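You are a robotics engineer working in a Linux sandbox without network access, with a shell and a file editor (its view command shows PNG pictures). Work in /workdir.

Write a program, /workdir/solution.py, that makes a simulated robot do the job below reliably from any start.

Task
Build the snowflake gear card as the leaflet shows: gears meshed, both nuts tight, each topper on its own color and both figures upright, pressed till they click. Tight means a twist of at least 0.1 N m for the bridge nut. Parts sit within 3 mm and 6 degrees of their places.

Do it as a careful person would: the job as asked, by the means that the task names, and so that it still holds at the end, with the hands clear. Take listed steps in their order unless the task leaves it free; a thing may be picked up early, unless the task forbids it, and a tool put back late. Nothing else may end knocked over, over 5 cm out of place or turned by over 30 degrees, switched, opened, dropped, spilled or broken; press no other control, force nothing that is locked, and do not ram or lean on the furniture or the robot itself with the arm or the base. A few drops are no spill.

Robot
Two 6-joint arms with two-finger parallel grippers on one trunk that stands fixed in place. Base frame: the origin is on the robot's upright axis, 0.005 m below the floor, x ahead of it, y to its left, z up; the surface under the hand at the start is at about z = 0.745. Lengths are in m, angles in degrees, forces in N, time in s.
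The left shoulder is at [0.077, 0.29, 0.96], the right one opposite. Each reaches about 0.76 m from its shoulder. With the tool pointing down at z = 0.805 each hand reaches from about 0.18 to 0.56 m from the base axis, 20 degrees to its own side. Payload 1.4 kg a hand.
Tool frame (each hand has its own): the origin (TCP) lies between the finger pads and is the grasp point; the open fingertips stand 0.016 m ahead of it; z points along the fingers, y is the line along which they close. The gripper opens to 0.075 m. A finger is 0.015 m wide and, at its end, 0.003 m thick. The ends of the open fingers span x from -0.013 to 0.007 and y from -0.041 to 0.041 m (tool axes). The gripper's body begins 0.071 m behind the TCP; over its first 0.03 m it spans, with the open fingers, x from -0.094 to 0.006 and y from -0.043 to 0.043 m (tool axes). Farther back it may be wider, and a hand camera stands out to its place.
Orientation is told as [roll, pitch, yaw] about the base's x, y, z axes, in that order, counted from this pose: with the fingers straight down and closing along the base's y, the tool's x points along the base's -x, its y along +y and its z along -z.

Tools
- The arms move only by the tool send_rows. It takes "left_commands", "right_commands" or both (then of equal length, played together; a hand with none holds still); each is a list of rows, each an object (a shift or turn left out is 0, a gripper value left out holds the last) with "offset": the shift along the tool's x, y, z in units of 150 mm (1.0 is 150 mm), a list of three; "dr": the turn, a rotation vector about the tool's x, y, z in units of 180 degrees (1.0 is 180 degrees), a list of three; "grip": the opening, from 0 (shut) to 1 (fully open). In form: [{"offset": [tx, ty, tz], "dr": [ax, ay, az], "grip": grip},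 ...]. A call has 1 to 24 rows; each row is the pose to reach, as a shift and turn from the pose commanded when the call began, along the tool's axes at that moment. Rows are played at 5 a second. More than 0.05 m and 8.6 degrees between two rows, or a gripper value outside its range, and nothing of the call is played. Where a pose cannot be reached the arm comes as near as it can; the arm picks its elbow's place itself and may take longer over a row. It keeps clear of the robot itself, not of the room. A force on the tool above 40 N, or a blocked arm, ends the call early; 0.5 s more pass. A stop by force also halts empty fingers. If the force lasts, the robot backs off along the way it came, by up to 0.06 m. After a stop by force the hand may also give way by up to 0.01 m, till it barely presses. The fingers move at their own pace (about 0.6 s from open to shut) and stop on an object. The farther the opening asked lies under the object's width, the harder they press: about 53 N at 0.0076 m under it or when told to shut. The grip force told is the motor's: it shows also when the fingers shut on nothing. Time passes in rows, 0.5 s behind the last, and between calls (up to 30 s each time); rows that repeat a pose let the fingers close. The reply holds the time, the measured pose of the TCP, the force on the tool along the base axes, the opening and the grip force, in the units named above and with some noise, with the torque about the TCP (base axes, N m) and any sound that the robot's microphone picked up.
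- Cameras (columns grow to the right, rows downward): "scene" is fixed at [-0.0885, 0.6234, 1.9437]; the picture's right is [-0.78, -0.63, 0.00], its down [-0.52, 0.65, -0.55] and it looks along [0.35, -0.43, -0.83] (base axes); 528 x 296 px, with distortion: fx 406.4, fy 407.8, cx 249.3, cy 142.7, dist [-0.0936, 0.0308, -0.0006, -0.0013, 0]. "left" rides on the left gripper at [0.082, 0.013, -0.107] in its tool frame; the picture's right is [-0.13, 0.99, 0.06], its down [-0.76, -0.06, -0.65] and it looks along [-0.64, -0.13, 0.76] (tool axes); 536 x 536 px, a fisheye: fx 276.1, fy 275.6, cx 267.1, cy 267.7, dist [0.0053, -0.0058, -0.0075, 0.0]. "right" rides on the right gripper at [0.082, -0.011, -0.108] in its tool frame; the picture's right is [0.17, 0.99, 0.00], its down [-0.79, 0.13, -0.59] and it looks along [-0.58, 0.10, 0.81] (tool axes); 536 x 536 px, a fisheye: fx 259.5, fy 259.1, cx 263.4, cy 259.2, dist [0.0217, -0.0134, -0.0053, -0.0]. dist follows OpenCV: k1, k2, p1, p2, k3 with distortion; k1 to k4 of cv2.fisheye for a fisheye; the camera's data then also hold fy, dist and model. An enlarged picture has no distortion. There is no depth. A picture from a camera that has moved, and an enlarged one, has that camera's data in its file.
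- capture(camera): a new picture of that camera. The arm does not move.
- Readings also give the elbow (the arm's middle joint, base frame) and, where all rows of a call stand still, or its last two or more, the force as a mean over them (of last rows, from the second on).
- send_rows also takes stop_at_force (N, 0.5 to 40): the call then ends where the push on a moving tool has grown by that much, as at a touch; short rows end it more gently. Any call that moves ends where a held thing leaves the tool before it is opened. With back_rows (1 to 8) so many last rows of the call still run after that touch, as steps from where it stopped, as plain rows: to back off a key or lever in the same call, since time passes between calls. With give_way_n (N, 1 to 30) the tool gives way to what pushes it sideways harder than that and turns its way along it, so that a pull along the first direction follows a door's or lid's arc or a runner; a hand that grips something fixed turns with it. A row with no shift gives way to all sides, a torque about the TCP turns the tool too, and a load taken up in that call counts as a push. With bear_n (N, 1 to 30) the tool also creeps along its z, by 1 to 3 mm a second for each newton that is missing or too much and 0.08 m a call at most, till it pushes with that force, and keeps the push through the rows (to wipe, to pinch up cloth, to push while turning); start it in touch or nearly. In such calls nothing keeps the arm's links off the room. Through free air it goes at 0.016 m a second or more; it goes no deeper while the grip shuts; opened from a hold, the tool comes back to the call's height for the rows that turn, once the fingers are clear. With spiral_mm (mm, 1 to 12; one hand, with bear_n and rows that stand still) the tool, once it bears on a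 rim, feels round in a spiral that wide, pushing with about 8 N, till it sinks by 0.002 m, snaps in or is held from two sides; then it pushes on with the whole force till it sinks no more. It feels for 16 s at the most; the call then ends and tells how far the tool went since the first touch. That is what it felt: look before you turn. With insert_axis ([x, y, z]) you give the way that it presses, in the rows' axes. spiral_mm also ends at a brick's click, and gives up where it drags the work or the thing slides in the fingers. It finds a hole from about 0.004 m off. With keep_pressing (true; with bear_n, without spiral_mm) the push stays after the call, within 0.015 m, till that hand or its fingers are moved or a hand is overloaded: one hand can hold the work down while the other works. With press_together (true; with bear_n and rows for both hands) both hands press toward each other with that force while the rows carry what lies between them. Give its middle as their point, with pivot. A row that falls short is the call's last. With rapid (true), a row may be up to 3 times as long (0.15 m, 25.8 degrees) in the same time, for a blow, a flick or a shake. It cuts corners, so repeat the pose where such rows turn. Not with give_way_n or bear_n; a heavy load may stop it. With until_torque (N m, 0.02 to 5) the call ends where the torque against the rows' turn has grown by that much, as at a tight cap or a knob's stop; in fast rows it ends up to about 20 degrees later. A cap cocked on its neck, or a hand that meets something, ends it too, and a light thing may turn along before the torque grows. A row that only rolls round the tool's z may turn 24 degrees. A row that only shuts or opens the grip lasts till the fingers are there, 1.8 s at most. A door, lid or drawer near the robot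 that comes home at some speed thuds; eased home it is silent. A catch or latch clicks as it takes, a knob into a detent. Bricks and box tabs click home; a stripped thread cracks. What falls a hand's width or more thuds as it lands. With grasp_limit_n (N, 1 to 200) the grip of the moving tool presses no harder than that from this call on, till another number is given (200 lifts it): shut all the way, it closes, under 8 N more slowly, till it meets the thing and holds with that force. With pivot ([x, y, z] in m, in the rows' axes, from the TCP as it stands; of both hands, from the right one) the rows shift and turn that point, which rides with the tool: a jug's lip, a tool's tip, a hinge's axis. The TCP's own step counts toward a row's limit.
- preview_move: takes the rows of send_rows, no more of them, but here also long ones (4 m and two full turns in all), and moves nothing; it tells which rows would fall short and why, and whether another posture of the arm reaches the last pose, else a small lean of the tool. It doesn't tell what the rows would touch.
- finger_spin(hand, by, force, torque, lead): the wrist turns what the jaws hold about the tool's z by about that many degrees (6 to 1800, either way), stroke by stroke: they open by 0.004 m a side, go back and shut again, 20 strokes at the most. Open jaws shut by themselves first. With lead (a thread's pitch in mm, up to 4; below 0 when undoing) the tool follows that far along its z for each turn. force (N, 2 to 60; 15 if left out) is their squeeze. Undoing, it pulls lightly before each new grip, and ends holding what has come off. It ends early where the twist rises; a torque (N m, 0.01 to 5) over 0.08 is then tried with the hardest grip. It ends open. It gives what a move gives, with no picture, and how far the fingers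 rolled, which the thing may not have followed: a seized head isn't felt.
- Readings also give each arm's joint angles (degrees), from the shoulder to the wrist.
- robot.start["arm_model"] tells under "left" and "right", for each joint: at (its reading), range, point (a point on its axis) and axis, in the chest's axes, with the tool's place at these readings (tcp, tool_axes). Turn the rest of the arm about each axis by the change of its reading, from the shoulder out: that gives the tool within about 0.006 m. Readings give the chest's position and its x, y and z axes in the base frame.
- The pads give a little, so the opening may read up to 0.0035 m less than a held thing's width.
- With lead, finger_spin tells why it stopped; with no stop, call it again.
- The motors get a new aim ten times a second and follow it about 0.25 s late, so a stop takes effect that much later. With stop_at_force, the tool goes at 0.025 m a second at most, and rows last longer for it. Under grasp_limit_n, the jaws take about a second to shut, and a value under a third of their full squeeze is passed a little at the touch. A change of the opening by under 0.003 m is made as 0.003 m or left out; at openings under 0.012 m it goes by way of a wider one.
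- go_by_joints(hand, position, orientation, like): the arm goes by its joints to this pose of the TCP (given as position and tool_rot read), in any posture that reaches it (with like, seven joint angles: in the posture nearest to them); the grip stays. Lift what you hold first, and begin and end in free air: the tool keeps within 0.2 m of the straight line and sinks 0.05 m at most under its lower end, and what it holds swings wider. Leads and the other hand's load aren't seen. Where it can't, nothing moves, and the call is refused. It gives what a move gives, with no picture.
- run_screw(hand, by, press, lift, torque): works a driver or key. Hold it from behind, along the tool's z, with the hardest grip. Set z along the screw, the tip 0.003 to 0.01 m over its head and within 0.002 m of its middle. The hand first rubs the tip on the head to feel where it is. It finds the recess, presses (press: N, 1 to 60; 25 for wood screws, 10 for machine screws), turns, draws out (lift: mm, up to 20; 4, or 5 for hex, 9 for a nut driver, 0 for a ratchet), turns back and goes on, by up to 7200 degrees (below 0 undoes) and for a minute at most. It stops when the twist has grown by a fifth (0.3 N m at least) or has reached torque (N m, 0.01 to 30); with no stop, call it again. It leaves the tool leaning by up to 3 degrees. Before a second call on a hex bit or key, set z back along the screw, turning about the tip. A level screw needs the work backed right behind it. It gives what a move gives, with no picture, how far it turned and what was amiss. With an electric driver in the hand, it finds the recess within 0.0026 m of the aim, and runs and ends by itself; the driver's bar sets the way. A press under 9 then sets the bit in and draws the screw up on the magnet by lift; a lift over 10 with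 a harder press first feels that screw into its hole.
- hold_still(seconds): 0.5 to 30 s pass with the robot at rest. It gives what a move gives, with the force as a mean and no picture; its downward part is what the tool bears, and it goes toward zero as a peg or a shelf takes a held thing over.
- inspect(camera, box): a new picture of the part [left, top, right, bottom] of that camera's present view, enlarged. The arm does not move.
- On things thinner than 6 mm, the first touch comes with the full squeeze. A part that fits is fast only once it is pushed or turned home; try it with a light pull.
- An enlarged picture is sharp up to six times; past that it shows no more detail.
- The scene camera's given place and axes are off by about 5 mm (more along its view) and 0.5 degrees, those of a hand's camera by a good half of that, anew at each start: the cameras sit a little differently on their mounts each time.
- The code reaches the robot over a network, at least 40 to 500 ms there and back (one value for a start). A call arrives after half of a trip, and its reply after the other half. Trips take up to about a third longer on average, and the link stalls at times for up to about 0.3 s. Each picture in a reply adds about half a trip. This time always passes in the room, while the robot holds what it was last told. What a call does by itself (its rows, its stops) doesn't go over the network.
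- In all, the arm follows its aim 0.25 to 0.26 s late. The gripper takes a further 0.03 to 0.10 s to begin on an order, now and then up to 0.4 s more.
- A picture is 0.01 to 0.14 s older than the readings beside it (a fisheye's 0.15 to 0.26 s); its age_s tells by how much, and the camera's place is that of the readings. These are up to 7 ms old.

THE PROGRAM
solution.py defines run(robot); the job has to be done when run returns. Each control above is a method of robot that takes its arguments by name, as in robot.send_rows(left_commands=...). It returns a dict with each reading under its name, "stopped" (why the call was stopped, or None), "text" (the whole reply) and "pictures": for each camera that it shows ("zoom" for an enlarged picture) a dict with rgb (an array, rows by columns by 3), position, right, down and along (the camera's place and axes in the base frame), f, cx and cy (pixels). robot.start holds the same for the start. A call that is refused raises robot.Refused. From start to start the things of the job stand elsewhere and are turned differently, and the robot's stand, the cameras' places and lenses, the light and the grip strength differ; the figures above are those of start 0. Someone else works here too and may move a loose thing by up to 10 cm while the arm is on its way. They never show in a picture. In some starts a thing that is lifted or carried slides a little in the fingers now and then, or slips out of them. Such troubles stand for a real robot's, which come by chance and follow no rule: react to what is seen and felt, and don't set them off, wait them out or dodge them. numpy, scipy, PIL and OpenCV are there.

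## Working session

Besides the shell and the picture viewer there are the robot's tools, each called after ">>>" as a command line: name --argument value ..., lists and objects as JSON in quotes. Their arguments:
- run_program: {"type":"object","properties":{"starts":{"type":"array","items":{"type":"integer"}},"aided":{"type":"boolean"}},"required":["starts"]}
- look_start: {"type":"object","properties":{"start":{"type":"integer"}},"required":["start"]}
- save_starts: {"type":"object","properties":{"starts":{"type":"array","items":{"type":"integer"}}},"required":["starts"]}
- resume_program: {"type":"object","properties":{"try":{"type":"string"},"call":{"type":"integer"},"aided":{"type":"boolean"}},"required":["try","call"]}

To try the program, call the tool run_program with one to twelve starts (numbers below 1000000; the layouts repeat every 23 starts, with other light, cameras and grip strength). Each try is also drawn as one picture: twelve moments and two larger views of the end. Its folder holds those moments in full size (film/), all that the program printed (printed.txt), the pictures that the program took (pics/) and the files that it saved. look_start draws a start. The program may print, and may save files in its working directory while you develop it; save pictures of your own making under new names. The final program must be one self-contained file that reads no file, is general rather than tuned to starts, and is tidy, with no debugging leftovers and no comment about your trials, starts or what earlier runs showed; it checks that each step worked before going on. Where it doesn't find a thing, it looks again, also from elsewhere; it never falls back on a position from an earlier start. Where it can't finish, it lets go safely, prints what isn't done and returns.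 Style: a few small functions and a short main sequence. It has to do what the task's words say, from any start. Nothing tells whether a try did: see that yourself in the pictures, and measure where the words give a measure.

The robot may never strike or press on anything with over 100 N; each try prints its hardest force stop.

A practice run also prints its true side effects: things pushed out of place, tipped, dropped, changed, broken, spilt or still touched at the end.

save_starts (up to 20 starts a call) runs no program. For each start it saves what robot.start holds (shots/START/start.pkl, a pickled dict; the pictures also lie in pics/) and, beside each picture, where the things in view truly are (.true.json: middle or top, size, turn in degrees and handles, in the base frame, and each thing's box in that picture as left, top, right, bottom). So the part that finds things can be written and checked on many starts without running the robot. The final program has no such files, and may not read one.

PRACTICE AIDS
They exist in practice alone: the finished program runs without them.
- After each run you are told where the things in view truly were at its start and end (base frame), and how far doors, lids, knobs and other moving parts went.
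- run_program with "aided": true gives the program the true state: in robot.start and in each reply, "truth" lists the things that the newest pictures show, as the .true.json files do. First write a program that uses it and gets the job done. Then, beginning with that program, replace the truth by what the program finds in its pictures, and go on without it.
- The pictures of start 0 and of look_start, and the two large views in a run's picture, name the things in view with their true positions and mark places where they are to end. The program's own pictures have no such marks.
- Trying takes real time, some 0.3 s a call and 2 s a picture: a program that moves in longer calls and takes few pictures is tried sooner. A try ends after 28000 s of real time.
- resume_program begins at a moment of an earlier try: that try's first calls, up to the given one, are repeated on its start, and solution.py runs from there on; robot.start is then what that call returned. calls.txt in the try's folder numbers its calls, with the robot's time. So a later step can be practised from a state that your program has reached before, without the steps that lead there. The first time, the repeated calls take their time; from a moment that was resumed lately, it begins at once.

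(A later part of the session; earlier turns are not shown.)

```bash
cd /workdir && cat src/c_kit.py src/d_calib.py
```

```text
# ---------------------------------------------------------------- the kit, in its own units

COLOURS = ["red", "green", "yellow", "blue", "pink", "teal"]
TINTS = [.95 + .08j, -.45 - .38j, .2 - .8j, -.25 + .36j, .32 + .08j, -.6 - .03j]
TEETH = [11, 17, 12, 18, 13, 15]
PINS = [(-68.24, 26.42), (-42.59, 14), (-15.84, 26.42), (12.03, 14), (40.95, 26.42), (66.64, 14)]
STUDS = [(-98.5, 20.2), (98.5, 20.2)]
PEGS = [(-66, -31.05), (66, -31.05)]
NUT_SEAT, TOPPER_SEAT = 12.4, 15.4
HEADINGS = np.arange(0, 360, 15) * DEG
MUG_OUTLINE = [(9.7, 11.3), (8, 12.5), (5.1, 13.6), (.4, 14.5), (-2.5, 14.6), (-8, 14.2), (-10.6, 13.6), (-13.2, 12.4),
               (-15.4, 10.8), (-16, 9.7), (-16.4, 8.2), (-16.2, 2.8), (-14.4, -6), (-14, -10.7), (-13.5, -11.7),
               (-12, -13), (-9.7, -13.8), (-4.6, -14.6), (1.4, -14.4), (4.2, -14), (6.6, -13), (8.4, -11.5),
               (9.4, -9.8), (12, -8.4), (14.5, -6.2), (15.8, -3.9), (16.2, -2), (16.2, .4), (15.4, 2.6), (14.3, 4),
               (12, 5.4), (11.4, 6.2), (11, 9.4)]
MAN_OUTLINE = [(6.9, 16.9), (6.1, 16.8), (3.4, 15.5), (.4, 15.5), (-1.7, 16.8), (-3.1, 16.6), (-4, 14.4), (-6.2, 12.3),
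               (-7.2, 10.3), (-7.6, 8.1), (-7.2, 4.4), (-8.1, 3.3), (-10.3, 2.5), (-11.5, 1), (-11.7, -1.1), (-11, -2.7),
               (-9.8, -3.7), (-7.5, -4.3), (-6.6, -6), (-8.5, -10.9), (-8, -14.3), (-6.7, -16.3), (-4.5, -17),
               (-2.1, -16.4), (-.6, -15.1), (.9, -15.1), (2.3, -16.4), (4.7, -17), (6.7, -16.2), (8.2, -14.3),
               (8.6, -10.9), (6.6, -6.1), (7.6, -4.3), (9.5, -3.9), (11, -2.7), (11.7, -.9), (11.5, .9), (10.2, 2.6),
               (7.8, 3.5), (7, 4.6), (7.6, 7.5), (7.4, 9.2), (7.8, 10.5), (7.8, 16.1)]


class Kind(Shape):
    """A kind of part, described upright.

    mark: the middle of the edges that it is known by; period: the turn after which it looks the same;
    bars: the least match and share of edges that a find needs; solids: its body, as in `gap`;
    holds: where the fingertips take it (x, y, z, heading, width, what speaks against it);
    slide: the heights over its seat at which it meets its pin, and down to which it slides freely.
    """

    def __init__(self, name, edges, posts=(), *, mark=(0, 0, 0), period=2 * np.pi, bars=(), solids, holds=(), slide=(), count=1):
        super().__init__(edges, posts)
        self.name, self.mark, self.period, self.bars = name, np.array(mark), period, np.array(bars)
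        self.solids, self.holds, self.slide, self.count = solids, np.array(holds), np.array(slide), count
        self.radius, self.height = norm(self.edges[:, :2], axis=1).max(), self.edges[:, 2].max()
        around = self.edges - np.r_[mark, np.zeros(6)]
        self.pattern = around[(abs(around[:, 2]) < .5) & (norm(around[:, :2], axis=1) < 30)]


def all_round(z, width):
    return [(0, 0, z, heading, width, 0) for heading in HEADINGS]


def snow_line(u):
    return -10.5 + 3.15 * np.cos(u * 3 * np.pi / 220)


def card_kind():
    rim, u = rectangle(110, 52.57, 0, DARKER, 1.5), np.linspace(108, -108, 140)
    rim[rim[:, 1] > -10.5, 6:] = (.7, 0, -.7)
    posts = [(*at, radius, 0, top) for spots, radius, top in ((PINS, 1.93, 9.6), (STUDS, 2.3, 22.2), (PEGS, 2.65, 4)) for at in spots]
    return Kind("card", [rim, polyline(np.c_[u, snow_line(u)], 0, (-.7, -.7, 0), 2, False)],
                solids=[(0, 0, 0, -9, -2, 110, 52.57)] + posts)


def gear_kind(colour, teeth):
    flank = teeth + np.array([-2.45 + 1.53j, .15 + 1.29j, 2 + .56j])
    rim = np.outer(np.exp(2j * np.pi * np.arange(teeth) / teeth), np.r_[flank.conj(), flank[::-1]]).ravel()
    return Kind(colour + " gear", [polyline(rim, 4.75, step=.9), circle(2.72, 15.2, step=.4), circle(2.03, 19.1, step=.4)],
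                [(0, 0, 4.65, 4.75, 14.2), (0, 0, 2.72, 15.2, 18.4)], mark=(0, 0, 4.75), period=2 * np.pi / teeth,
                bars=(.22, .62), solids=[(0, 0, teeth + 2, 0, 4.75), (0, 0, 4.65, 0, 19.1)], holds=all_round(5.8, 9.3),
                slide=(9.6, 0))


def topper_kind():
    forks = [4.66 + np.array([1.3, 2.7]) * np.exp(.82j * side) for side in (1, -1)]
    strokes = [np.multiply(stroke, np.exp(1j * n * np.pi / 3))[::way]
               for stroke in [(1, 3.6), (6, 8.2)] + forks for n in range(6) for way in (1, -1)]
    flake = [polyline(ends - .41j * np.sign(np.diff(ends)), 8.9, DARKER, .9, False) for ends in strokes]
    return Kind("topper", flake + [circle(10.3, 8.73, step=.7), circle(10.45, 4.05, step=.7)], [(0, 0, 10.45, 4.05, 8.72)],
                mark=(0, 0, 8.9), period=np.pi / 3, bars=(.28, .53), solids=[(0, 0, 10.45, 0, 8.9)], holds=all_round(2.2, 20.9),
                slide=(3.7, .9), count=6)


def strip_kind():
    star = -84.05 + np.tile((6.18j, 2.68j), 5) * np.exp(1j * np.arange(10) * np.pi / 5)
    holes = [circle(5.5, 3.1, ANY, (u, v - 20.2)) for u, v in PINS] + [circle(2.88, 3.1, ANY, (u, 0), .6) for u, _ in STUDS]
    return Kind("strip", [rectangle(108.6, 16.26, 3.1, DARKER, 2), polyline(star, 3.1, LIGHTER, .4)] + holes,
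                mark=(-84, 0, 3.1), bars=(.42, .8), solids=[(0, 0, 0, 0, 3.1, 108.6, 16.26)],
                holds=[(u, 0, 0, heading, 32.5, (u / 20) ** 2) for u in range(-40, 41, 10) for heading in (0, np.pi)], slide=(12.9, 0))


def figure_kind(name, outline, solids, firm_headings):
    edges, holds = polyline(outline, 8.1, DARKER, .6), []
    for heading in HEADINGS:
        along, across, _ = apply(frame(turn=-Z * heading), edges[:, :3]).T
        low, high = across[abs(along) < 6].min(), across[abs(along) < 6].max()
        middle = apply(frame(turn=Z * heading), (0, (low + high) / 2, 2.6))
        holds.append((*middle, heading, high - low, 0 if round(heading / DEG) % 180 in firm_headings else 12))
    return Kind(name, [edges], mark=(0, 0, 8.1), bars=(.5, .72), solids=solids, holds=holds, slide=(4, .9))


GEARS = [gear_kind(*gear) for gear in zip(COLOURS, TEETH)]
CARD, TOPPER, STRIP = card_kind(), topper_kind(), strip_kind()
SPACER = Kind("spacer", [circle(6.2, 9.3, step=.4), circle(2.65, 9.3, LIGHTER, step=.25), circle(6.2, 0, step=.8)],
              [(0, 0, 6.2, 0, 9.29)], mark=(0, 0, 9.3), period=0, bars=(.45, .76), solids=[(0, 0, 6.2, 0, 9.3)],
              holds=all_round(2.2, 12.4), slide=(22.2, 0), count=2)
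NUT = Kind("nut", [circle(8.74, 9.3, step=.4), circle(2.53, 9.3, LIGHTER, step=.2), circle(9.19, 2.5, step=.8)],
           [(0, 0, 9.19, 2.5, 8.8)], mark=(0, 0, 9.3), period=0, bars=(.5, .62), solids=[(0, 0, 9.3, 0, 9.3)],
           holds=all_round(2.6, 18.6), slide=(9.8, 5.7), count=2)
MAN = figure_kind("gingerbread man", MAN_OUTLINE, [(0, 0, 3, 0, 8.1, 5.6, 14), (0, -.5, 3.5, 0, 8.1, 8.2, 0)], [90])
MUG = figure_kind("mug", MUG_OUTLINE, [(-2.6, 0, 6, 0, 8.1, 7.8, 8.6), (9.4, -1, 7, 0, 8.1)], [0, 90])
KINDS = [STRIP, *GEARS, MAN, MUG, TOPPER, NUT, SPACER]


# ---------------------------------------------------------------- finding things

def card_guess(shot, unit):
    """Where the card's blue sky over white snow best matches the picture (camera's frame)."""
    xs, ys, height = np.arange(250, 800, 3), np.arange(-350, 350, 3), 755
    flat, seen = shot.flattened(inv(shot.pose) @ frame(Z * height), xs, ys)
    red, green, blue = np.moveaxis(np.log(flat + 4), 2, 0)
    sky = np.clip((blue - red - .05) / .1, 0, 1) * seen
    snow = np.clip((green - 4.5) / .4, 0, 1) * (red - green < .12) * (1 - sky) * seen
    x, y = np.meshgrid(*[np.arange(-60, 61) * 3 / unit] * 2)
    matches = []
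    for angle in np.arange(-120, -59, 3) * DEG:
        u, v = x * np.cos(angle) + y * np.sin(angle), y * np.cos(angle) - x * np.sin(angle)
        inside, near = (abs(u) < 110) & (abs(v) < 52.57), (abs(u) < 125) & (abs(v) < 65)
        score = sum(cv2.filter2D(image, -1, np.float32(2 * (inside & area) - near), borderType=cv2.BORDER_CONSTANT)
                    for image, area in ((sky, v > snow_line(u)), (snow, v < snow_line(u))))
        _, best, _, (column, row) = cv2.minMaxLoc(score)
        matches.append((best, xs[column], ys[row], angle))
    _, x, y, angle = max(matches)
    return inv(shot.pose) @ frame((x, y, height), Z * angle)


def settle(shot, kind, pose, unit):
    """Fits a part that lies about there, level or leaning on something. Returns its pose and the share of edges met."""
    leans = [(0, 0, 0)] + [(size * np.cos(way), size * np.sin(way), 0) for size in (.25, .55) for way in np.arange(8) * np.pi / 4]
    camera, fits, spread = shot.pose, [], (9, 9, 2 + norm(kind.mark[:2]) / 4, .05, .05, .3)
    pixels = round(shot.focal[0] * unit / norm(camera[:3, 3] - pose[:3, 3]))
    for lean in leans:
        guess = inv(camera) @ pose @ frame(kind.mark * unit, lean) @ frame(-kind.mark * unit)
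        seen, share = fit(shot, kind, guess, unit, (4 + 2 * pixels, 3 + pixels, 3 + pixels // 2, 3, 2, 2), spread)
        fits.append((camera @ seen, share * (tilt(inv(guess) @ seen) < .4)))
        if not .3 < fits[0][1] < .9:
            break
    return max(fits, key=lambda found: found[1] - tilt(found[0]) / 4)


class Part:
    """A part as last seen. merit tells how sure the find is; tint is its colour as red + i blue, over green."""

    def __init__(self, kind, pose):
        self.kind, self.pose, self.merit, self.tint = kind, pose, 0, 0

    def off_colour(self, colour):
        ratio = np.log((self.tint + 1e-6) / TINTS[COLOURS.index(colour)])
        return np.hypot(ratio.real / 2, ratio.imag)

    @property
    def colour(self):
        return min(COLOURS, key=self.off_colour) if self.kind is TOPPER else None

    def gap(self, points, unit):
        local, crank = apply(inv(self.pose), points) / unit, [(0, 0, 8.5, 0, 17.4)] * (self.colour == "red")
        return np.min([gap(local, solid) for solid in self.kind.solids + crank], 0) * unit


def tint_of(shot, kind, pose, unit):
    radius = kind.solids[0][2] - (1.2 if kind is TOPPER else 5.5) if kind in GEARS + [TOPPER] else 4
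    spots = np.vstack([kind.mark, circle(radius, kind.mark[2])[:, :3]])
    colours = np.log(shot.colours(shot.project(apply(inv(shot.pose) @ pose, spots * unit))[None])[0] + 10)
    red, green, blue = np.median(colours, 0) - (colours[0] if kind is TOPPER else 0)
    return red - green + 1j * (blue - green)


def in_view(shot, kind, pose, unit):
    return shot.shows(shot.project(apply(inv(shot.pose) @ pose, (kind.pattern[:, :3] + kind.mark) * unit))).mean()


def leads(shot, kinds, plane, radius, unit):
    """Places on a plane that look like one of the kinds, best first: (match over the kind's bar, kind, pose)."""
    half, found = 4 * round(radius / unit / 4), []
    field = edge_field(shot, plane, unit, half)
    for kind in kinds:
        score, angle = matches(field, kind.pattern, kind.period)
        for row, column in np.argwhere((score == ndimage.maximum_filter(score, 9)) & (score > .7 * kind.bars[0])):
            pose = plane @ frame(unit * np.array([column - half, row - half, 0]), Z * angle[row, column])
            found.append((score[row, column] / kind.bars[0], kind, pose @ frame(-kind.mark * unit)))
    return sorted(found, key=lambda lead: -lead[0])


def same_place(a, b, unit):
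    return norm(apply(a.pose, a.kind.mark * unit)[:2] - apply(b.pose, b.kind.mark * unit)[:2]) < 10 * unit


def recognise(shot, hints, unit, patience=2):
    """The parts that bear out these leads; gives a kind up after so many false ones."""
    parts, failed = [], []
    for match, kind, pose in hints:
        part = Part(kind, pose)
        taken = any(same_place(part, other, unit) for other in parts)
        if taken or failed.count(kind) == patience or in_view(shot, kind, pose, unit) < .8:
            continue
        part.pose, share = settle(shot, kind, pose, unit)
        part.merit, part.tint = share - kind.bars[1], tint_of(shot, kind, part.pose, unit)
        if part.merit > max(0, 1 - match) / 4 and (kind not in GEARS or part.off_colour(kind.name.split()[0]) < .8):
            parts.append(part)
        else:
            failed.append(kind)
    return parts


MAP = np.arange(-160, 160) * 2.5


def edge_map(shots, plane):
    fields = np.array([edge_field(shot, plane, MAP[1] - MAP[0], len(MAP) // 2) for shot in shots])
    return fields.sum(0) / np.maximum(1, (fields != 0).sum(0))


def find_board(field):
    """The board under the card and its two rests, as solids in the map's frame."""
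    def side(profile, about):
        return MAP[np.argmax(ndimage.gaussian_filter1d(profile, 1) * np.exp(-((MAP - about) / 30) ** 4))]

    left, right = (side(-field.real[abs(MAP + 40) < 170].mean(0), about) for about in (-355, 355))
    front, back = (side(field.real.mean(1), about) for about in (-206, 127))
    middle, half = np.array([left + right, front + back]) / 2, np.array([right - left, back - front]) / 2
    return [(*middle, 0, -20, 0, *half)] + [(*(middle + half * (x, -.69)), 1, -20, 9, 4.3, 35) for x in (-.3, .3)]


def find_leaflet(field):
    """The line on which the leaflet stands: its pose in the map's frame, and half its length."""
    found, rows, middle = [], abs(MAP - 175) < 35, len(MAP) // 2
    for angle in np.arange(-18, 18, .5):
        line = ndimage.rotate((field * np.exp(-2j * angle * DEG)).real, angle, reshape=False, order=1)[rows] - .35
        left, right = np.cumsum(line[:, middle::-1], 1)[:, :126], np.cumsum(line[:, middle:], 1)[:, :126]
        found += zip(left.max(1) + right.max(1) - MAP[rows] / 2, MAP[middle - left.argmax(1)],
                     MAP[middle + right.argmax(1)], MAP[rows], itertools.repeat(angle * DEG))
    _, left, right, away, angle = max(found)
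    return frame(turn=Z * angle) @ frame(((left + right) / 2, away, 0)), (right - left) / 2


# ---------------------------------------------------------------- calibration

FINGER_OUTLINE = [[(6.5, 21.2, -46.7), (6.5, 9.5, -18.7)], [(6.5, 6.6, -8.7), (6.5, 3, 11.3)],
                  [(6.5, 2.2, 13.9), (6.5, 1, 13.9)], [(4.5, .1, 14.3), (-.5, .1, 14.3)],
                  [(-4.5, -.7, 11.3), (-29.5, -.65, -22.7)]]
MID_POSTURE = np.array([0, 18, 18, -36, 0, 0]) * DEG
USUAL_ERRORS = np.array([[0, -1, -.5, 0, 0, 0], [0, .9, 1.1, 1.2, 1.8, 0], [-.17, 0, 0, 0, -.07, -.05]]) * DEG
ERROR_SPREAD = np.array([[1, .7, .7, 3, 2, 2], [.1, .4, .5, .6, .6, .1], [.03, .03, .03, .05, .03, .03]]) * DEG


def find_fingers(arm, shots):
    """Corrects the camera's place on the hand by the open fingers, which stand still in all pictures."""
    blend = Shot(arm.robot.start["pictures"][arm.name], arm)
    blend.rgb = np.mean([shot.rgb for shot in shots], 0).astype(np.uint8)
    fingers = Shape([polyline((np.add(line, Y * arm.width / 2) * (1, side, 1))[::side], change=LIGHTER,
                              step=norm(np.subtract(*line)) / 14, closed=False)
                     for line in FINGER_OUTLINE for side in (1, -1)])
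    fits = [fit(blend, fingers, frame(shift) @ inv(arm.told_mount), 1, (14, 10, 6, 4, 2, 2), (6, 6, 6, 1e-4, 1e-4, 1e-4), True)
            for shift in itertools.product((-4, 4), (-4, 0, 4), [0])]
    arm.mount = inv(max(fits, key=lambda found: found[1])[0])


def set_errors(arm, mount, x):
    """Gives the arm the errors x, each counted in its usual spread."""
    arm.errors, arm.drift = USUAL_ERRORS + ERROR_SPREAD * x[:18].reshape(3, 6), np.zeros(3)
    arm.drift = (arm.chain(MID_POSTURE, False) - arm.true_pose(MID_POSTURE))[:3, 3] + 5 * x[18:21]
    arm.mount, arm.fade = frame(turn=x[21:24] * .3 * DEG) @ mount, 48 * np.exp(x[24] / 4)


def solve_errors(arms, views, unit):
    """Fits the arms' errors, the card's pose and its size to views (shot, card's pose in the camera's frame)."""
    mounts, first = [arm.mount for arm in arms], views[0][0].pose @ views[0][1]

    def card(x):
        return frame(first[:3, 3] + 5 * x[:3], Z * (yaw(first) + x[3] * DEG))

    @functools.lru_cache(4)
    def arm_misses(n, x):
        set_errors(arms[n], mounts[n], (x := np.array(x))[5:])
        gaps = inv(card(x)) @ [shot.pose @ frame(seen[:3, 3] * x[4] / 100) @ seen for shot, seen in views if shot.arm is arms[n]]
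        return np.c_[gaps[:, :3, 3] / .6, Rotation.from_matrix(gaps[:, :3, :3]).as_rotvec() / (.15 * DEG)]

    def misses(x):
        return np.vstack([arm_misses(n, (*x[:5], *own)) for n, own in enumerate(x[5:].reshape(2, -1))])

    x = np.zeros(55)
    for loss, scale in (("soft_l1", 20), ("cauchy", 3)):
        x = optimize.least_squares(lambda x: np.r_[misses(x).ravel(), x[5:]], x, loss=loss, f_scale=scale,
                                   max_nfev=15, ftol=.003, x_scale=10).x
    arm_misses.cache_clear()
    return card(x), unit * (1 + x[4] / 100), norm(misses(x)[:, :3], axis=1) * .6
```

```bash
cd /workdir && cat src/e_bench.py src/f_plan.py
```

```text
# ---------------------------------------------------------------- the work place

def hand_points(arm, opening):
    """Points on the fingers, the gripper's body and the camera, in the tool's frame."""
    points = []
    for z in (15, 11, 6, 0, -8, -18, -30, -45, -60):
        back, thick = np.interp(z, (-60, 15), (-60, -3)), np.interp(z, (-70, -47, -19, 11), (25, 21, 9.5, 3))
        points += [(x, side * (opening / 2 + y), z) for x in np.linspace(back, 7, 4) for y in (0, thick) for side in (1, -1)]
    points += [*itertools.product((6, -44, -94), (-48, 0, 48), (-71, -130)), *itertools.product((-10, -80), (-35, 35), (-180, -240))]
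    ball = np.array([way for way in itertools.product((-1, 0, 1), repeat=3) if any(way)])
    return np.vstack([points, apply(arm.mount, -12 * Z) + 25 * ball / norm(ball, axis=1, keepdims=True)])


def gap(points, solid):
    """How far points lie outside an upright cylinder (x, y, radius, foot, top), stretched by a half length and width."""
    x, y, radius, foot, top, *stretch = solid
    flat = abs(points[..., :2] - (x, y)) - (stretch or 0)
    side = norm(np.maximum(flat, 0), axis=-1) + np.minimum(flat.max(-1), 0) - radius
    return np.maximum(side, np.maximum(foot - points[..., 2], points[..., 2] - top))


def body_gap(arm, poses):
    """How far a hand stays from the robot's mounting plate and shoulders."""
    balls = apply_each(poses, np.array([(-11, 18, -53), (-11, -18, -53), (-73, 38, -72), (-73, -38, -72), apply(arm.mount, -20 * Z)]))
    solids = [(0, 0, 0, 800, 862, 150, 520), (60, 300, 62, 800, 1000), (60, -300, 62, 800, 1000)]
    return np.min([gap(balls, solid) - (62, 62, 42, 42, 28) for solid in solids], (0, -1))


def parking_pose(arm):
    return hand_pose((300, 420 * arm.side, 960), 25 * DEG * arm.side, 0)


def overview_pose(arm, step=0):
    return hand_pose((400 + 10 * step, (60 - 10 * step) * arm.side, 930), -25 * DEG * arm.side, 20 * DEG)


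class Bench:
    """The arms, the card and the parts, as far as they are known."""

    def __init__(self, robot):
        self.robot, self.arms, self.working = robot, [Arm(robot, "left"), Arm(robot, "right")], None
        self.card, self.unit = None, 1.3
        self.board, self.leaflet = None, None
        self.loose, self.built, self.load = [], {}, None      # built: each fitted part's pose on the card
        self.arms[0].partner, self.arms[1].partner = self.arms[::-1]

    def from_leaflet(self, points):
        """How far points lie beside the leaflet, and how far in front of it."""
        foot, half = self.leaflet or (self.card @ frame(Y * 150), 285)
        local = apply(inv(foot @ frame(Y * -8, X * -15 * DEG)), points)
        return abs(local[..., 0]) - half, -local[..., 1]

    def free_air(self, arm, poses, opening=75):
        """Which poses the arm reaches while it keeps off the leaflet and the robot's body."""
        leaflet = np.maximum(*self.from_leaflet(apply_each(poses, hand_points(arm, opening)))).min(-1)
        return (arm.margin(poses) > 2 * DEG) & (leaflet > 5) & (body_gap(arm, poses) > 5)

    def clearance(self, points, but=None):
        """How far each set of points stays from all things but one. It may brush the board."""
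        plane, solids = self.board
        low = points[..., 2] < plane[2, 3] + 65
        near, gaps = points[low], np.full(low.shape, 20.)
        found = [gap(apply(inv(plane), near) + 3.5 * Z, solid) for solid in solids] + [near[:, 2] - plane[2, 3] + 9.5]
        for part in [Part(CARD, self.card), *self.loose, *self.built]:
            if part is not but:
                close = abs(near[:, :2] - part.pose[:2, 3]).max(1) < (170 if part.kind in (CARD, STRIP) else 45)
                found[0][close] = np.minimum(found[0][close], part.gap(near[close], self.unit))
        gaps[low] = np.min(found, 0)
        return gaps.min(-1)

    def park(self, arm):
        self.swing(arm, parking_pose(arm))

    def swing(self, arm, pose, load=np.zeros((0, 3)), **options):
        """Moves the hand, and the points of its load, over all things and round the leaflet and the robot's body."""
        body = np.vstack([hand_points(arm, max(arm.width, options.get("opening", 0))), load])

        def dodge(step):
            step = raised(step, max(0, self.card[2, 3] + self.headroom() - apply(step, body)[:, 2].min()))
            beside, in_front = self.from_leaflet(apply(step, body))
            back = np.max((10 - in_front)[beside < 25], initial=0)
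            forth = max(0, 15 - body_gap(arm, step), *(170 - apply(step, load)[:, 0]))
            return frame(X * forth - self.card[:3, 1] * back) @ step

        arm.swing(pose, dodge if self.card is not None else np.array, **options)

    def headroom(self):
        return 12 + self.unit * (33 if any(part.kind is TOPPER for part in self.built) else 23)

    def travel(self, arm, pose, **options):
        if self.working not in (None, arm):
            self.park(self.working)
        self.working = arm
        self.swing(arm, pose, **options)

    def nearest_arm(self, point):
        return min(self.arms, key=lambda arm: norm(arm.shoulder - point))

    def overlook(self, arm, point, distance, turn=0, lean=0, ahead=8 * DEG):
        """Points the camera at a point, from as near the given lean and turn (from the arm's direction) as it can."""
        toward = np.arctan2(*(point - arm.shoulder)[1::-1])
        sight = frame(-arm.mount[:3, 3] * (1, 0, 1) - distance * np.array([-np.sin(ahead), 0, np.cos(ahead)]))
        changes = sorted(itertools.product(range(-90, 91, 10), range(-50, 60, 5)), key=lambda c: np.hypot(c[0] / 2, c[1]))
        poses = np.array([hand_pose(point, toward + turn + a * DEG, lean + b * DEG) for a, b in changes]) @ sight
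        fit_for_use = self.free_air(arm, poses) & (apply_each(poses, hand_points(arm, 75))[..., 2].min(-1) > self.card[2, 3] + 50)
        if not fit_for_use.any():
            raise Trouble("no place to look from")
        self.travel(arm, poses[fit_for_use][0], opening=75)

    def see_card(self, arm):
        """Takes the card's pose anew from where the arm stands. Tells whether it was seen."""
        shot = arm.look()
        for reaches, known in (((6,), True), ((24, 16, 12, 8), True), ((24, 16, 12, 8), False)):
            guess = inv(shot.pose) @ self.card if known else card_guess(shot, self.unit)
            seen, share = fit(shot, CARD, guess, self.unit, reaches + (4, 2, 2), (9, 9, 3, .02, .02, .1))
            LOG("  card %.2f" % share, (inv(self.card) @ shot.pose @ seen)[:3, 3], "tilt %.1f" % (tilt(shot.pose @ seen) / DEG))
            if share > .65:
                self.card = shot.pose @ seen
                for part, place in self.built.items():
                    part.pose = self.card @ place
                return True
        return False

    def find_card(self, arm):
        if not self.see_card(arm):
            raise Trouble("the card is not to be seen")

    def add(self, part, place):
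        self.loose.remove(part)
        self.built[part], part.pose = place, self.card @ place

    def wanted(self):
        return [kind for kind in KINDS if sum(part.kind is kind for part in self.built) < kind.count]

    def spot(self, shot, point, radius):
        """The loose parts that a picture shows around a point."""
        hints = [(match, kind, pose) for match, kind, pose in leads(shot, self.wanted(), frame(point), radius, self.unit)
                 if max(self.from_leaflet(pose[:3, 3])) > 0
                 and not any(part.kind is kind and same_place(part, Part(kind, pose), self.unit) for part in self.built)]
        return recognise(shot, hints, self.unit)

    def learn(self, parts):
        """Notes parts; of several in one place the first counts."""
        known = []
        for part in parts + self.loose:
            if not any(same_place(part, other, self.unit) for other in known):
                known.append(part)
        self.loose = known


def survey(bench, turn=0):
    """Looks the table over, piece by piece."""
    views = []
    for arm in bench.arms:
        for n, u in enumerate((70, 210, 350)):
            for v in (-190, -55, 80, 210)[::(-1) ** n]:
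                point = apply(bench.card, (-u * arm.side, v, 2))
                with contextlib.suppress(Trouble):
                    bench.overlook(arm, point, 300, turn)
                    views.append((arm.zoom(point, 105), point))
    if bench.board is None:
        plane = raised(bench.card, -4.65 * bench.unit)
        field = edge_map([shot for shot, _ in views], plane)
        foot, half = find_leaflet(field)
        bench.board, bench.leaflet = (plane, find_board(field)), (plane @ foot, half)
    bench.learn(sorted((part for view in views for part in bench.spot(*view, 135)), key=lambda part: -part.merit))
    LOG("SURVEY", [(p.kind.name, p.colour) for p in bench.loose if p.merit < .1], {k.name: n for k in bench.wanted() if (n := sum(p.kind is k for p in [*bench.loose, *bench.built]) - k.count)}, [p.colour for p in bench.loose if p.colour])


def calibrate(bench):
    """Finds the card, and from many views of it its size and how each arm truly moves."""
    for arm in bench.arms:
        arm.resync(arm.solve(parking_pose(arm)))
    views = []
    for arm in bench.arms:
        shots = []
        for n, (u, distance, turn, lean, ahead) in enumerate(CARD_VIEWS):
            if bench.card is None:
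                bench.travel(arm, overview_pose(arm, n))
            else:
                point = apply(bench.card, X * u * arm.side)
                bench.overlook(arm, point, distance, turn * DEG * arm.side, lean * DEG, ahead * DEG)
            shots.append(shot := arm.look())
            guesses = [card_guess(shot, bench.unit)] + ([] if bench.card is None else [inv(shot.pose) @ bench.card])
            seen, share = max((fit(shot, CARD, guess, bench.unit, (24, 16, 12, 8, 4, 2, 2))
                               for guess in guesses), key=lambda found: found[1])
            if share > .6 and tilt(shot.pose @ seen) < 12 * DEG:
                views.append((shot, seen))
                bench.card = frame((shot.pose @ seen)[:3, 3], Z * yaw(shot.pose @ seen))
        find_fingers(arm, shots)
    if len(views) < len(CARD_VIEWS):
        raise Trouble("the card is not to be seen")
    bench.card, bench.unit, misses = solve_errors(bench.arms, views, bench.unit)
    LOG("CALIBRATED", bench.unit, bench.card[:3, 3], len(views), np.sort(misses)[[len(misses) // 2, -3, -1]])
    if np.percentile(misses, 80) > 4:
        raise Trouble("the views of the card disagree")


CARD_VIEWS = [(0, 300, 0, 20, 10), (0, 280, 0, 0, 5), (-60, 260, 50, 0, 10), (-60, 240, -50, 0, 10), (-90, 220, 0, 0, 20),
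              (-60, 200, 30, 25, 22), (-20, 200, 0, 30, 20), (20, 210, -20, 35, 18), (-40, 210, -50, 30, 15),
              (-60, 240, -80, 15, 10), (-80, 240, 80, 10, 10), (30, 240, 20, 20, 15)]



# ---------------------------------------------------------------- choosing grips

LEANS = np.arange(-45, 46, 5) * DEG
LEAN_COSTS = ((LEANS / DEG - 10) / 15) ** 2
PLAY = 3.5  # mm between each open finger and the part


@functools.lru_cache(None)
def grips(kind, unit):
    """Poses of the hand in a part's frame, by hold and by lean and depth; and what speaks against each."""
    poses, costs = [], []
    for (x, y, z, heading, _, cost), (lean, lean_cost), rise in itertools.product(kind.holds, zip(LEANS, LEAN_COSTS), (0, 2.5)):
        contact = min(2 + lean / DEG / 8, 7)
        corner = max((edge - contact) * np.sin(lean) for edge in (-3, 7))
        poses.append(hand_pose((x * unit, y * unit, z * unit + corner + rise), heading, lean) @ frame((-contact, 0, -15)))
        costs.append(cost + lean_cost + (np.inf if kind is STRIP and rise else .6 * rise))
    return np.reshape(poses, (len(kind.holds), -1, 4, 4)), np.reshape(costs, (len(kind.holds), -1))


def awkwardness(bench, arm, poses, part=None):
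    """What speaks against each pose of a hand that is around a part, or shut; infinite where it is impossible."""
    opening = part.kind.holds[:, 4].max() * bench.unit + 2 * PLAY if part else 0
    margin = np.minimum(arm.margin(poses), arm.margin(raised(poses, 40)))
    cost, usable = np.full(margin.shape, np.inf), margin > 2.5 * DEG
    usable[usable] = bench.free_air(arm, poses[usable], opening)
    q, points = np.nan_to_num(arm.joints(poses[usable])), apply_each(poses[usable], hand_points(arm, opening))
    room = bench.clearance(points, part)
    cost[usable] = ((6 * DEG / margin[usable]) ** 2 + ((q[:, [0, 4, 5]] / DEG / (80, 45, 150)) ** 2).sum(1)
                    + 10 / body_gap(arm, poses[usable])
                    + np.where(room > -1, 6 * np.clip(1 - room / 5.5, 0, 2) ** 2, np.inf))
    return cost


def grip_costs(bench, part, pose):
    """The awkwardness of each arm's grips on a part at a pose."""
    return np.array([awkwardness(bench, arm, pose @ grips(part.kind, bench.unit)[0], part) for arm in bench.arms])


def carry_costs(bench, part, taking, setting):
    """What speaks against carrying a part by each grip. A round part may be set down turned any way."""
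    if part.kind in GEARS:
        setting = np.max([np.roll(setting, n, 1) for n in (-1, 0, 1)], 0)
    if part.kind.period < np.pi:
        setting = setting.min(1, keepdims=True)
    return grips(part.kind, bench.unit)[1] + taking + setting


def best_grip(bench, part, goal):
    """The best way to carry a part to a goal: cost, arm, the hand's pose in the part's frame, the part's width there."""
    costs = carry_costs(bench, part, grip_costs(bench, part, part.pose), grip_costs(bench, part, goal))
    side, hold, lean = np.unravel_index(costs.argmin(), costs.shape)
    return costs.min(), bench.arms[side], grips(part.kind, bench.unit)[0][hold, lean], part.kind.holds[hold, 4] * bench.unit


def free_places(bench, part):
    """Poses on the board at which there is room for a part."""
    plane, (board, *_) = bench.board
    grid = np.array(list(itertools.product(range(-160, 161, 8), range(-40, 41, 8), [1])))
    footprint = grid[Part(part.kind, frame()).gap(grid, bench.unit) < 10]
    places = np.array([frame((u, v, 0), Z * turn) for u in range(-330, 331, 30) for v in range(-190, 111, 30)
                       for turn in (HEADINGS[::2] if part.kind.period > np.pi else [0])])
    places = plane @ places[gap(apply_each(places, footprint) - 10 * Z, board).max(-1) < 0]
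    return np.random.default_rng(len(bench.loose)).permutation(places[bench.clearance(apply_each(places, footprint), part) > 3])


def best_stop(bench, part, goal=None):
    """The best place to put a part down, out of the way or on its way to a goal: cost, pose."""
    taking, stops = grip_costs(bench, part, part.pose), [(np.inf, None)]
    setting = grip_costs(bench, part, goal) if goal is not None else np.zeros_like(taking)
    ideal = carry_costs(bench, part, taking, np.zeros_like(taking)).min() + carry_costs(bench, part, 0, setting).min()
    for place in free_places(bench, part)[:120]:
        if stops[-1][0] <= ideal + 2 + len(stops) / 20:
            break
        there = grip_costs(bench, part, place)
        way_left = 50 + (0 if goal is None else norm((goal - place)[:3] * (10, 10, 0, .1)))
        onward = min(carry_costs(bench, part, there, setting).min(), way_left)
        stops.append((carry_costs(bench, part, taking, there).min() + onward, place))
    return min(stops, key=lambda stop: stop[0])


def neighbours(bench, part, rises):
    """The other loose parts, nearest first, by their gap to this one when it is raised: (gap, part)."""
    points = apply(part.pose, part.kind.edges[:, :3] * bench.unit)[:, None] + np.outer(rises, Z)
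    return sorted(((other.gap(points, bench.unit).min(), other) for other in bench.loose if other is not part), key=lambda found: found[0])


def widest_stroke(bench, arm, nut):
    """A grip on a nut from which it can be turned clockwise a long way, and how far that is."""
    poses, ways = grips(NUT, bench.unit)[0][:, ::2], []
    costs = awkwardness(bench, arm, nut.pose @ poses, nut) + LEAN_COSTS
    for steps in range(3, 13):
        worst = np.max([np.roll(costs, n, 0) for n in range(steps + 1)], 0)
        ways.append((worst.min() + 60 / steps, poses.reshape(-1, 4, 4)[worst.argmin()], steps * HEADINGS[1]))
    cost, grip, span = min(ways, key=lambda way: way[0])
    LOG("STROKE PLAN %.1f" % cost, "lean %.0f span %.0f" % (np.arcsin(-grip[2, 0]) / DEG, span / DEG))
    if cost == np.inf:
        raise Trouble("the nut is out of reach")
    return grip, span


def holding_pose(bench, arm, swept):
    """Where on the card shut fingertips can hold it down, away from the points that the other hand sweeps."""
    poses = np.array([hand_pose(np.array([-arm.side * u, -38, 0]) * bench.unit, heading, lean) @ frame((-6, 0, -15))
                      for u in (45, 90) for heading in HEADINGS for lean in LEANS])
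    room = KDTree(swept).query(apply_each(bench.card @ poses, hand_points(arm, 0)))[0].min(-1)
    costs = awkwardness(bench, arm, bench.card @ poses) + np.resize(LEAN_COSTS, len(poses)) + (60 / room) ** 4 + abs(poses[:, 0, 3]) / 30
    LOG("HOLD PLAN %.1f" % costs.min(), poses[costs.argmin()][:3, 3], "room %.0f" % room[costs.argmin()])
    if costs.min() == np.inf:
        raise Trouble("the card cannot be held")
    return poses[costs.argmin()]
```

```bash
cd /workdir && cat src/g_handle.py src/h_main.py
```

```text
# ---------------------------------------------------------------- handling parts

def track(bench, arm, part):
    """Corrects a part's pose by a close look. Tells whether it was there."""
    kind, unit, before = part.kind, bench.unit, part.pose
    plane = before @ frame(kind.mark * unit)
    shot = arm.look() if kind is STRIP else arm.zoom(plane[:3, 3], kind.radius * unit + 14)
    fits = [fit(shot, kind, inv(shot.pose) @ before, unit, reaches + (8, 5, 3, 2), (4, 4, 3, .06, .06, .1))
            for reaches in ((), (16, 12), (32, 24, 16, 12))]
    fits = [(shot.pose @ seen, share) for seen, share in fits]
    if max(share for _, share in fits) < kind.bars[1] + .12:
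        fits += [settle(shot, kind, pose, unit) for on in (plane, frame(plane[:3, 3])) for _, _, pose in leads(shot, [kind], on, 50, unit)[:2]
                 if same_place(part, Part(kind, pose), unit)]
    pose, share = max(fits, key=lambda found: found[1])
    LOG("  track %.2f %d" % (share, len(fits)), (pose - before)[:3, 3], rotvec(inv(before) @ pose) / DEG, "tilt %.1f" % (tilt(pose) / DEG))
    SHOW(shot, kind, inv(shot.pose) @ pose)
    if share < .55:
        return False
    turned = yaw(inv(before) @ pose)
    part.pose = pose @ frame(turn=Z * ((kind.period and wrap(turned, kind.period)) - turned))
    return True


class Load:
    """A part in a hand. `held` is its pose in the hand, `seat` the pose that it is meant for on the card."""

    def __init__(self, bench, arm, part, held, seat):
        self.bench, self.arm, self.part, self.held, self.seat = bench, arm, part, held, seat

    def hand(self, height=0, turn=0, aside=0j):
        """Where the hand is when the part is that far off its seat."""
        return self.bench.card @ frame((aside.real, aside.imag, height)) @ self.seat @ frame(turn=Z * turn) @ inv(self.held)

    def offset(self):
        """How far the part is off its seat: height, turn, aside."""
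        pose = inv(self.bench.card) @ self.arm.pose @ self.held
        x, y, z = (pose - self.seat)[:3, 3]
        return z, yaw(inv(self.seat) @ pose), x + 1j * y

    def move(self, steps, **options):
        """Moves the part through offsets from its seat. Tells whether that ran through without a stop."""
        try:
            self.arm.follow([self.arm.solve(self.hand(*step)) for step in steps], **options)
            LOG("   at", np.array([self.offset()[2].real, self.offset()[2].imag, self.offset()[0]]), self.arm.twist)
        except Stopped:
            return False
        return True

    def look(self):
        """Sees how the part sits in the hand."""
        self.part.pose = self.arm.pose @ self.held
        if self.arm.width < 5 or not track(self.bench, self.arm, self.part):
            raise Trouble("the part is not in the hand as it should be")
        self.held = inv(self.arm.pose) @ self.part.pose
        LOG("  seen", (inv(self.bench.card) @ self.part.pose - self.seat)[:3, 3], rotvec(inv(self.bench.card @ self.seat) @ self.part.pose) / DEG)

    def carry(self, height):
        """Carries the part to that height over its seat, turned the way that suits the arm best."""
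        bench, kind = self.bench, self.part.kind
        seats = self.seat @ np.array([frame(turn=Z * angle) for angle in np.arange(0, 2 * np.pi - .01, kind.period or 5 * DEG)])
        costs = awkwardness(bench, self.arm, bench.card @ seats @ inv(self.held), self.part)
        LOG("  carry %.1f" % costs.min())
        if costs.min() == np.inf:
            raise Trouble("the part's place is out of reach")
        self.seat = seats[costs.argmin()]
        bench.travel(self.arm, self.hand(height), load=apply(self.held, kind.edges[::4, :3] * (1, 1, 0) * bench.unit))

    def let_go(self):
        """Opens the hand and lifts it. Tells whether the part stayed on its seat."""
        self.part.pose, self.bench.load = self.arm.pose @ self.held, None
        self.arm.grip(self.arm.width + 2 * PLAY + 2)
        seen = track(self.bench, self.arm, self.part)
        off = inv(self.bench.card @ self.seat) @ self.part.pose
        LOG("  FREE", seen, off[:3, 3], rotvec(off) / DEG)
        self.arm.lift(40)
        return seen and norm(off[:3, 3]) < 3 and tilt(off) < 5 * DEG


def sight(bench, arm, part):
    """Looks at a loose part, and forgets it if it is no longer there."""
    if not track(bench, arm, part):
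        bench.loose.remove(part)
        raise Trouble("the part is not where it was")


def examine(bench, part):
    arm = bench.nearest_arm(part.pose[:3, 3])
    bench.overlook(arm, part.pose[:3, 3], 210, lean=10 * DEG, ahead=15 * DEG)
    sight(bench, arm, part)


def pick(bench, part, goal):
    """Takes a part in a way that suits its goal, and lifts it."""
    cost, arm, grip, width = best_grip(bench, part, goal)
    LOG("PICK", part.kind.name, part.colour, "%.1f" % cost, arm.name, "lean %.0f" % (np.arcsin(-grip[2, 0]) / DEG), part.pose[:3, 3])
    if cost == np.inf:
        raise Trouble("the part cannot be taken")
    above, opening = (part.kind.height - part.kind.holds[0, 2]) * bench.unit + 9, width + 2 * PLAY
    opening += 2 * np.clip(bench.clearance(apply(part.pose @ grip, hand_points(arm, opening + 8)), part) - 1, 0, 4)
    bench.travel(arm, raised(part.pose @ grip, above + 14), opening=opening + 20)
    sight(bench, arm, part)
    arm.glide(raised(part.pose @ grip, above), opening=opening)
    bias = np.zeros(3)
    for _ in range(4):
        miss = arm.lower(part.pose @ grip, above, bias)
        if norm(miss / (2.5, 2.5, 1.5)) < 1:
            break
        bias -= .6 * miss
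    arm.grip(0)
    LOG("  gripped %.1f of %.1f" % (arm.width, width), (arm.pose - part.pose @ grip)[:3, 3])
    bench.load = Load(bench, arm, part, inv(arm.pose) @ part.pose, inv(bench.card) @ goal)
    arm.lift(30)
    bench.load.look()
    return bench.load


def put_down(load):
    """Sets a held part down at a free place."""
    load.carry(25)
    with contextlib.suppress(Trouble):
        load.look()
    load.arm.lower(load.hand(), 25, -2.5 * Z)
    load.let_go()


def relay(bench, part, place):
    if place is None:
        raise Trouble("there is no way to move the " + part.kind.name)
    put_down(pick(bench, part, place))


def set_aside(bench, part):
    examine(bench, part)
    relay(bench, part, best_stop(bench, part)[1])


def seek(bench, kind, colour, goal):
    """The loose part of a kind and colour nearest to a goal. If none is known: looks again, also under the strip."""
    for turn in (50, -50, 0, None):
        if parts := [part for part in bench.loose if part.kind is kind and part.colour == colour]:
            return min(parts, key=lambda part: norm((part.pose - goal)[:3, 3]))
        if turn is None:
            return None
        for strip in [part for part in bench.loose if part.kind is STRIP and not turn]:
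            set_aside(bench, strip)
        survey(bench, turn * DEG)


def clear_the_way(bench, part, goal):
    """Moves what hems a part in, or the part itself, till one grip will take it to its goal."""
    for _ in range(5):
        examine(bench, part)
        if covers := [other for room, other in neighbours(bench, part, range(2, 25, 2)) if room < -1]:
            set_aside(bench, covers[0])
            continue
        direct = best_grip(bench, part, goal)[0]
        detour, stop = best_stop(bench, part, goal) if direct > 11 else (np.inf, None)
        LOG("WAY", part.kind.name, "%.1f %.1f" % (direct, detour))
        if direct < detour + 4:
            return
        if detour < np.inf:
            relay(bench, part, stop)
        elif close := [other for room, other in neighbours(bench, part, [0]) if room < 30]:
            set_aside(bench, close[0])


def slide_on(load):
    """Lowers a part over its pin. Where it is held up, rubs it about, and tries anew a little to the side."""
    kind, bias, rub = load.part.kind, 0j, np.arange(1, 23) / 22
    height, foot = kind.slide * load.bench.unit
    twist = kind.period / 2 if kind in GEARS else 1 * DEG if kind is STRIP else 3 * DEG
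    for attempt in range(12):
        aim, top = .35 * attempt ** .5 * np.exp(2.4j * attempt), height + 6
        load.arm.glide(load.hand(top, 0, aim + bias), 5)
        load.bench.find_card(load.arm)
        load.look()
        load.move([(top + (foot - 1.5 - top) * share, 0, aim + bias) for share in np.r_[0, 0, eased(int((top - foot) / 2) + 3)]])
        height, _, aside = load.offset()
        if height > foot + 1.5:
            sweeps = 4 * np.sin(4 * np.pi * rub) * np.exp(1j * (np.pi * rub + attempt))
            load.move(zip(itertools.repeat(height - 5), twist * np.sin(2 * np.pi * rub), aim + sweeps))
        height, bias = load.offset()[0], .7 * bias + .4 * (aim - aside)
        if height < foot + 1.5:
            LOG("  ON after", attempt)
            return
    raise Trouble("the part does not go on")


def press_home(load):
    """Presses a part harder and harder till it clicks. Tells whether it did."""
    arm, clicks = load.arm, load.arm.clicks
    for force in (8, 15, 22, 28, 34, 40):
        with contextlib.suppress(Stopped):
            arm.press(force)
        LOG("   press", force, arm.clicks - clicks)
        if arm.clicks > clicks:
            break
    arm.press(0)
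    return arm.clicks > clicks


def clear_hands(bench):
    """Opens the hands where they are, lifts them and parks them."""
    for arm in bench.arms:
        with contextlib.suppress(Trouble):
            arm.press(0)
            arm.grip(arm.width + 2 * PLAY + 2)
            arm.lift(40 * (arm.pose[2, 3] < 850))
    for arm in bench.arms:
        with contextlib.suppress(Trouble):
            bench.park(arm)
    bench.load = bench.working = None


def recover(bench):
    """After a mishap: puts down what is still held, clears the hands and finds the card again."""
    if (load := bench.load) and load.arm.width > 3 and load.part in bench.loose:
        with contextlib.suppress(Trouble):
            places = free_places(bench, load.part)
            costs = awkwardness(bench, load.arm, places @ inv(load.held), load.part)
            load.seat = inv(bench.card) @ places[costs.argmin()]
            put_down(load)
    clear_hands(bench)
    for arm in bench.arms:
        with contextlib.suppress(Trouble):
            bench.travel(arm, overview_pose(arm), opening=75)
            return bench.find_card(arm)


# ---------------------------------------------------------------- tightening a nut

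HOLDING_FORCE = 14    # N on the card
SEATING_TWIST = .13   # N m at which a stroke ends
TIGHT_TWIST = .2      # N m beyond the joints' friction


def hold_card(bench, arm, swept):
    pose = holding_pose(bench, arm, swept)
    bench.travel(arm, raised(bench.card @ pose, 40), opening=0)
    bench.find_card(arm)
    arm.lower(bench.card @ pose, 40, -Z)
    arm.press(HOLDING_FORCE)


def nut_height(load):
    """How high the nut between the open fingers stands over its seat."""
    bench, arm = load.bench, load.arm
    bench.find_card(arm)
    pose = bench.card @ bench.built[load.part]
    shot = arm.zoom(apply(pose, Z * 8), 26)
    seen, share = max((fit(shot, NUT, inv(shot.pose) @ pose, bench.unit, reaches + (8, 5, 3, 2), (.1, .1, 2, 1e-3, 1e-3, 1e-4))
                       for reaches in ((), (16, 12), (32, 24, 16, 12))), key=lambda found: found[1])
    height = (inv(bench.card @ load.seat) @ shot.pose @ seen)[2, 3]
    LOG("  nut %.2f" % share, (inv(bench.card @ load.seat) @ shot.pose @ seen)[:3, 3], pose[:2, 3])
    if share < .4:
        SHOW(shot, NUT, seen)
        raise Trouble("the nut is not on its stud")
    bench.built[load.part] = raised(load.seat, height)
    return height


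def pull_tight(load, span, friction):
    """Turns a seated nut on in small steps, as far as the stroke goes. Tells whether the twist was reached."""
    load.arm.partner.press(HOLDING_FORCE)
    height, turn, aside = load.offset()
    turn = wrap(turn + span / 2) - span / 2
    for angle in np.arange(turn, max(-span, turn - 36 * DEG), -3 * DEG):
        load.move([(height, angle, aside)])
        if load.arm.twist - friction > TIGHT_TWIST:
            return True
    return False


def run_down(load, span):
    """Turns a nut stroke by stroke till it is tight."""
    bench, arm, frictions = load.bench, load.arm, [.05]
    home, opening = bench.card @ load.seat, arm.width
    for _ in range(int(12 * 2 * np.pi / span)):
        height = nut_height(load)
        homeward = np.clip((inv(bench.card) @ home - load.seat)[:2, 3], -4, 4) @ (1, 1j)
        load.move([(height,)])
        arm.grip(0)
        steps = [(height - share, -span * share, homeward * share) for share in np.linspace(0, 1, int(span / (7.9 * DEG)) + 2)[1:]]
        if load.move(steps, until_torque=SEATING_TWIST):
            frictions.append(arm.twist)
        elif pull_tight(load, span, np.median(frictions)):
            arm.grip(opening)
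            return nut_height(load) < 1.5
        arm.grip(opening)
        turn = wrap(load.offset()[1] + span / 2) - span / 2
        load.move([(height, turn * (1 - share)) for share in eased(int(abs(turn) / (6 * DEG)) + 2)])
    return False


# ---------------------------------------------------------------- the leaflet's steps

def fit_part(bench, kind, spot, height=0, turn=0, colour=None):
    """Fetches a part and puts it on its pin at a spot of the card."""
    seat = frame(np.array([*spot, height]) * bench.unit, Z * turn)
    if any(part.kind is kind and norm((place - seat)[:2, 3]) < 5 for part, place in bench.built.items()):
        return
    part = seek(bench, kind, colour, bench.card @ seat)
    if part is None:
        raise LookupError("it is nowhere to be seen")
    clear_the_way(bench, part, bench.card @ seat)
    load = pick(bench, part, bench.card @ seat)
    load.carry(kind.slide[0] * bench.unit + 20)
    bench.find_card(load.arm)
    load.look()
    slide_on(load)
    if kind in (TOPPER, MAN, MUG) and not press_home(load):
        raise Trouble("the part does not click")
    if kind in (TOPPER, MAN, MUG, NUT):
        bench.add(part, raised(load.seat, kind.slide[1] * bench.unit * (kind is NUT)))
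        load.let_go()
    elif load.let_go():
        bench.add(part, inv(bench.card) @ part.pose)
    else:
        raise Trouble("the part does not sit right")


def fit_gear(bench, n):
    """Puts gear n on its pin, turned so that its teeth fall into the gaps of the one before."""
    turn = 0
    for part, seat in bench.built.items():
        if n and part.kind is GEARS[n - 1]:
            line = np.arctan2(*np.subtract(PINS[n], PINS[n - 1])[::-1])
            turn = line + np.pi + (np.pi + (line - yaw(seat)) * TEETH[n - 1]) / TEETH[n]
    fit_part(bench, GEARS[n], PINS[n], turn=turn)


def tighten(bench, side):
    """Screws the nut on one side down, while the other hand holds the card."""
    arm = bench.arms[side]
    nut = next(part for part, seat in bench.built.items() if part.kind is NUT and seat[0, 3] * arm.side < 0)
    grip, span = widest_stroke(bench, arm, nut)
    seat = raised(bench.built[nut], NUT_SEAT * bench.unit - bench.built[nut][2, 3])
    load, opening = Load(bench, arm, nut, inv(grip), seat), NUT.holds[0, 4] * bench.unit + 13
    swept = np.vstack([apply(load.hand(0, turn), hand_points(arm, opening)) for turn in np.linspace(0, -span, 13)])
    hold_card(bench, arm.partner, swept)
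    bench.swing(arm, raised(nut.pose @ grip, 30), opening=opening)
    bench.find_card(arm)
    arm.lower(nut.pose @ grip, 30)
    if not run_down(load, span):
        raise Trouble("the nut does not come tight on the strip")
    clear_hands(bench)


def leaflet_steps():
    """Each step's name, its function and that function's arguments."""
    sides = list(enumerate(["left", "right"]))
    return [*[(colour + " gear", fit_gear, n) for n, colour in enumerate(COLOURS)],
            *[(side + " spacer", fit_part, SPACER, STUDS[n]) for n, side in sides],
            ("bridge strip", fit_part, STRIP, np.mean(STUDS, 0), SPACER.height),
            *[step for n, side in sides for step in ((side + " nut", fit_part, NUT, STUDS[n], NUT_SEAT),
                                                     (f"tightening the {side} nut", tighten, n))],
            *[(COLOURS[n] + " topper", fit_part, TOPPER, PINS[n], TOPPER_SEAT, 0, COLOURS[n]) for n in reversed(range(6))],
            ("gingerbread man", fit_part, MAN, PEGS[0]),
            ("mug", fit_part, MUG, PEGS[1])]


def persist(bench, tries, step, *arguments):
    """Does a step; after a mishap, tidies up and does it again."""
    for left in reversed(range(tries)):
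        try:
            return step(bench, *arguments)
        except Trouble:
            LOG("TROUBLE", left, TRACE())
            recover(bench)
            if not left:
                raise


def run(robot):
    bench, to_do = Bench(robot), leaflet_steps()
    try:
        persist(bench, 3, calibrate)
        survey(bench)
        while to_do:
            persist(bench, 8, *to_do[0][1:])
            to_do.pop(0)
        print("The card is built.")
    except (Trouble, LookupError) as trouble:
        print(f"Stopped: {trouble}. Not done: {', '.join(step[0] for step in to_do)}.")
    finally:
        clear_hands(bench)
```

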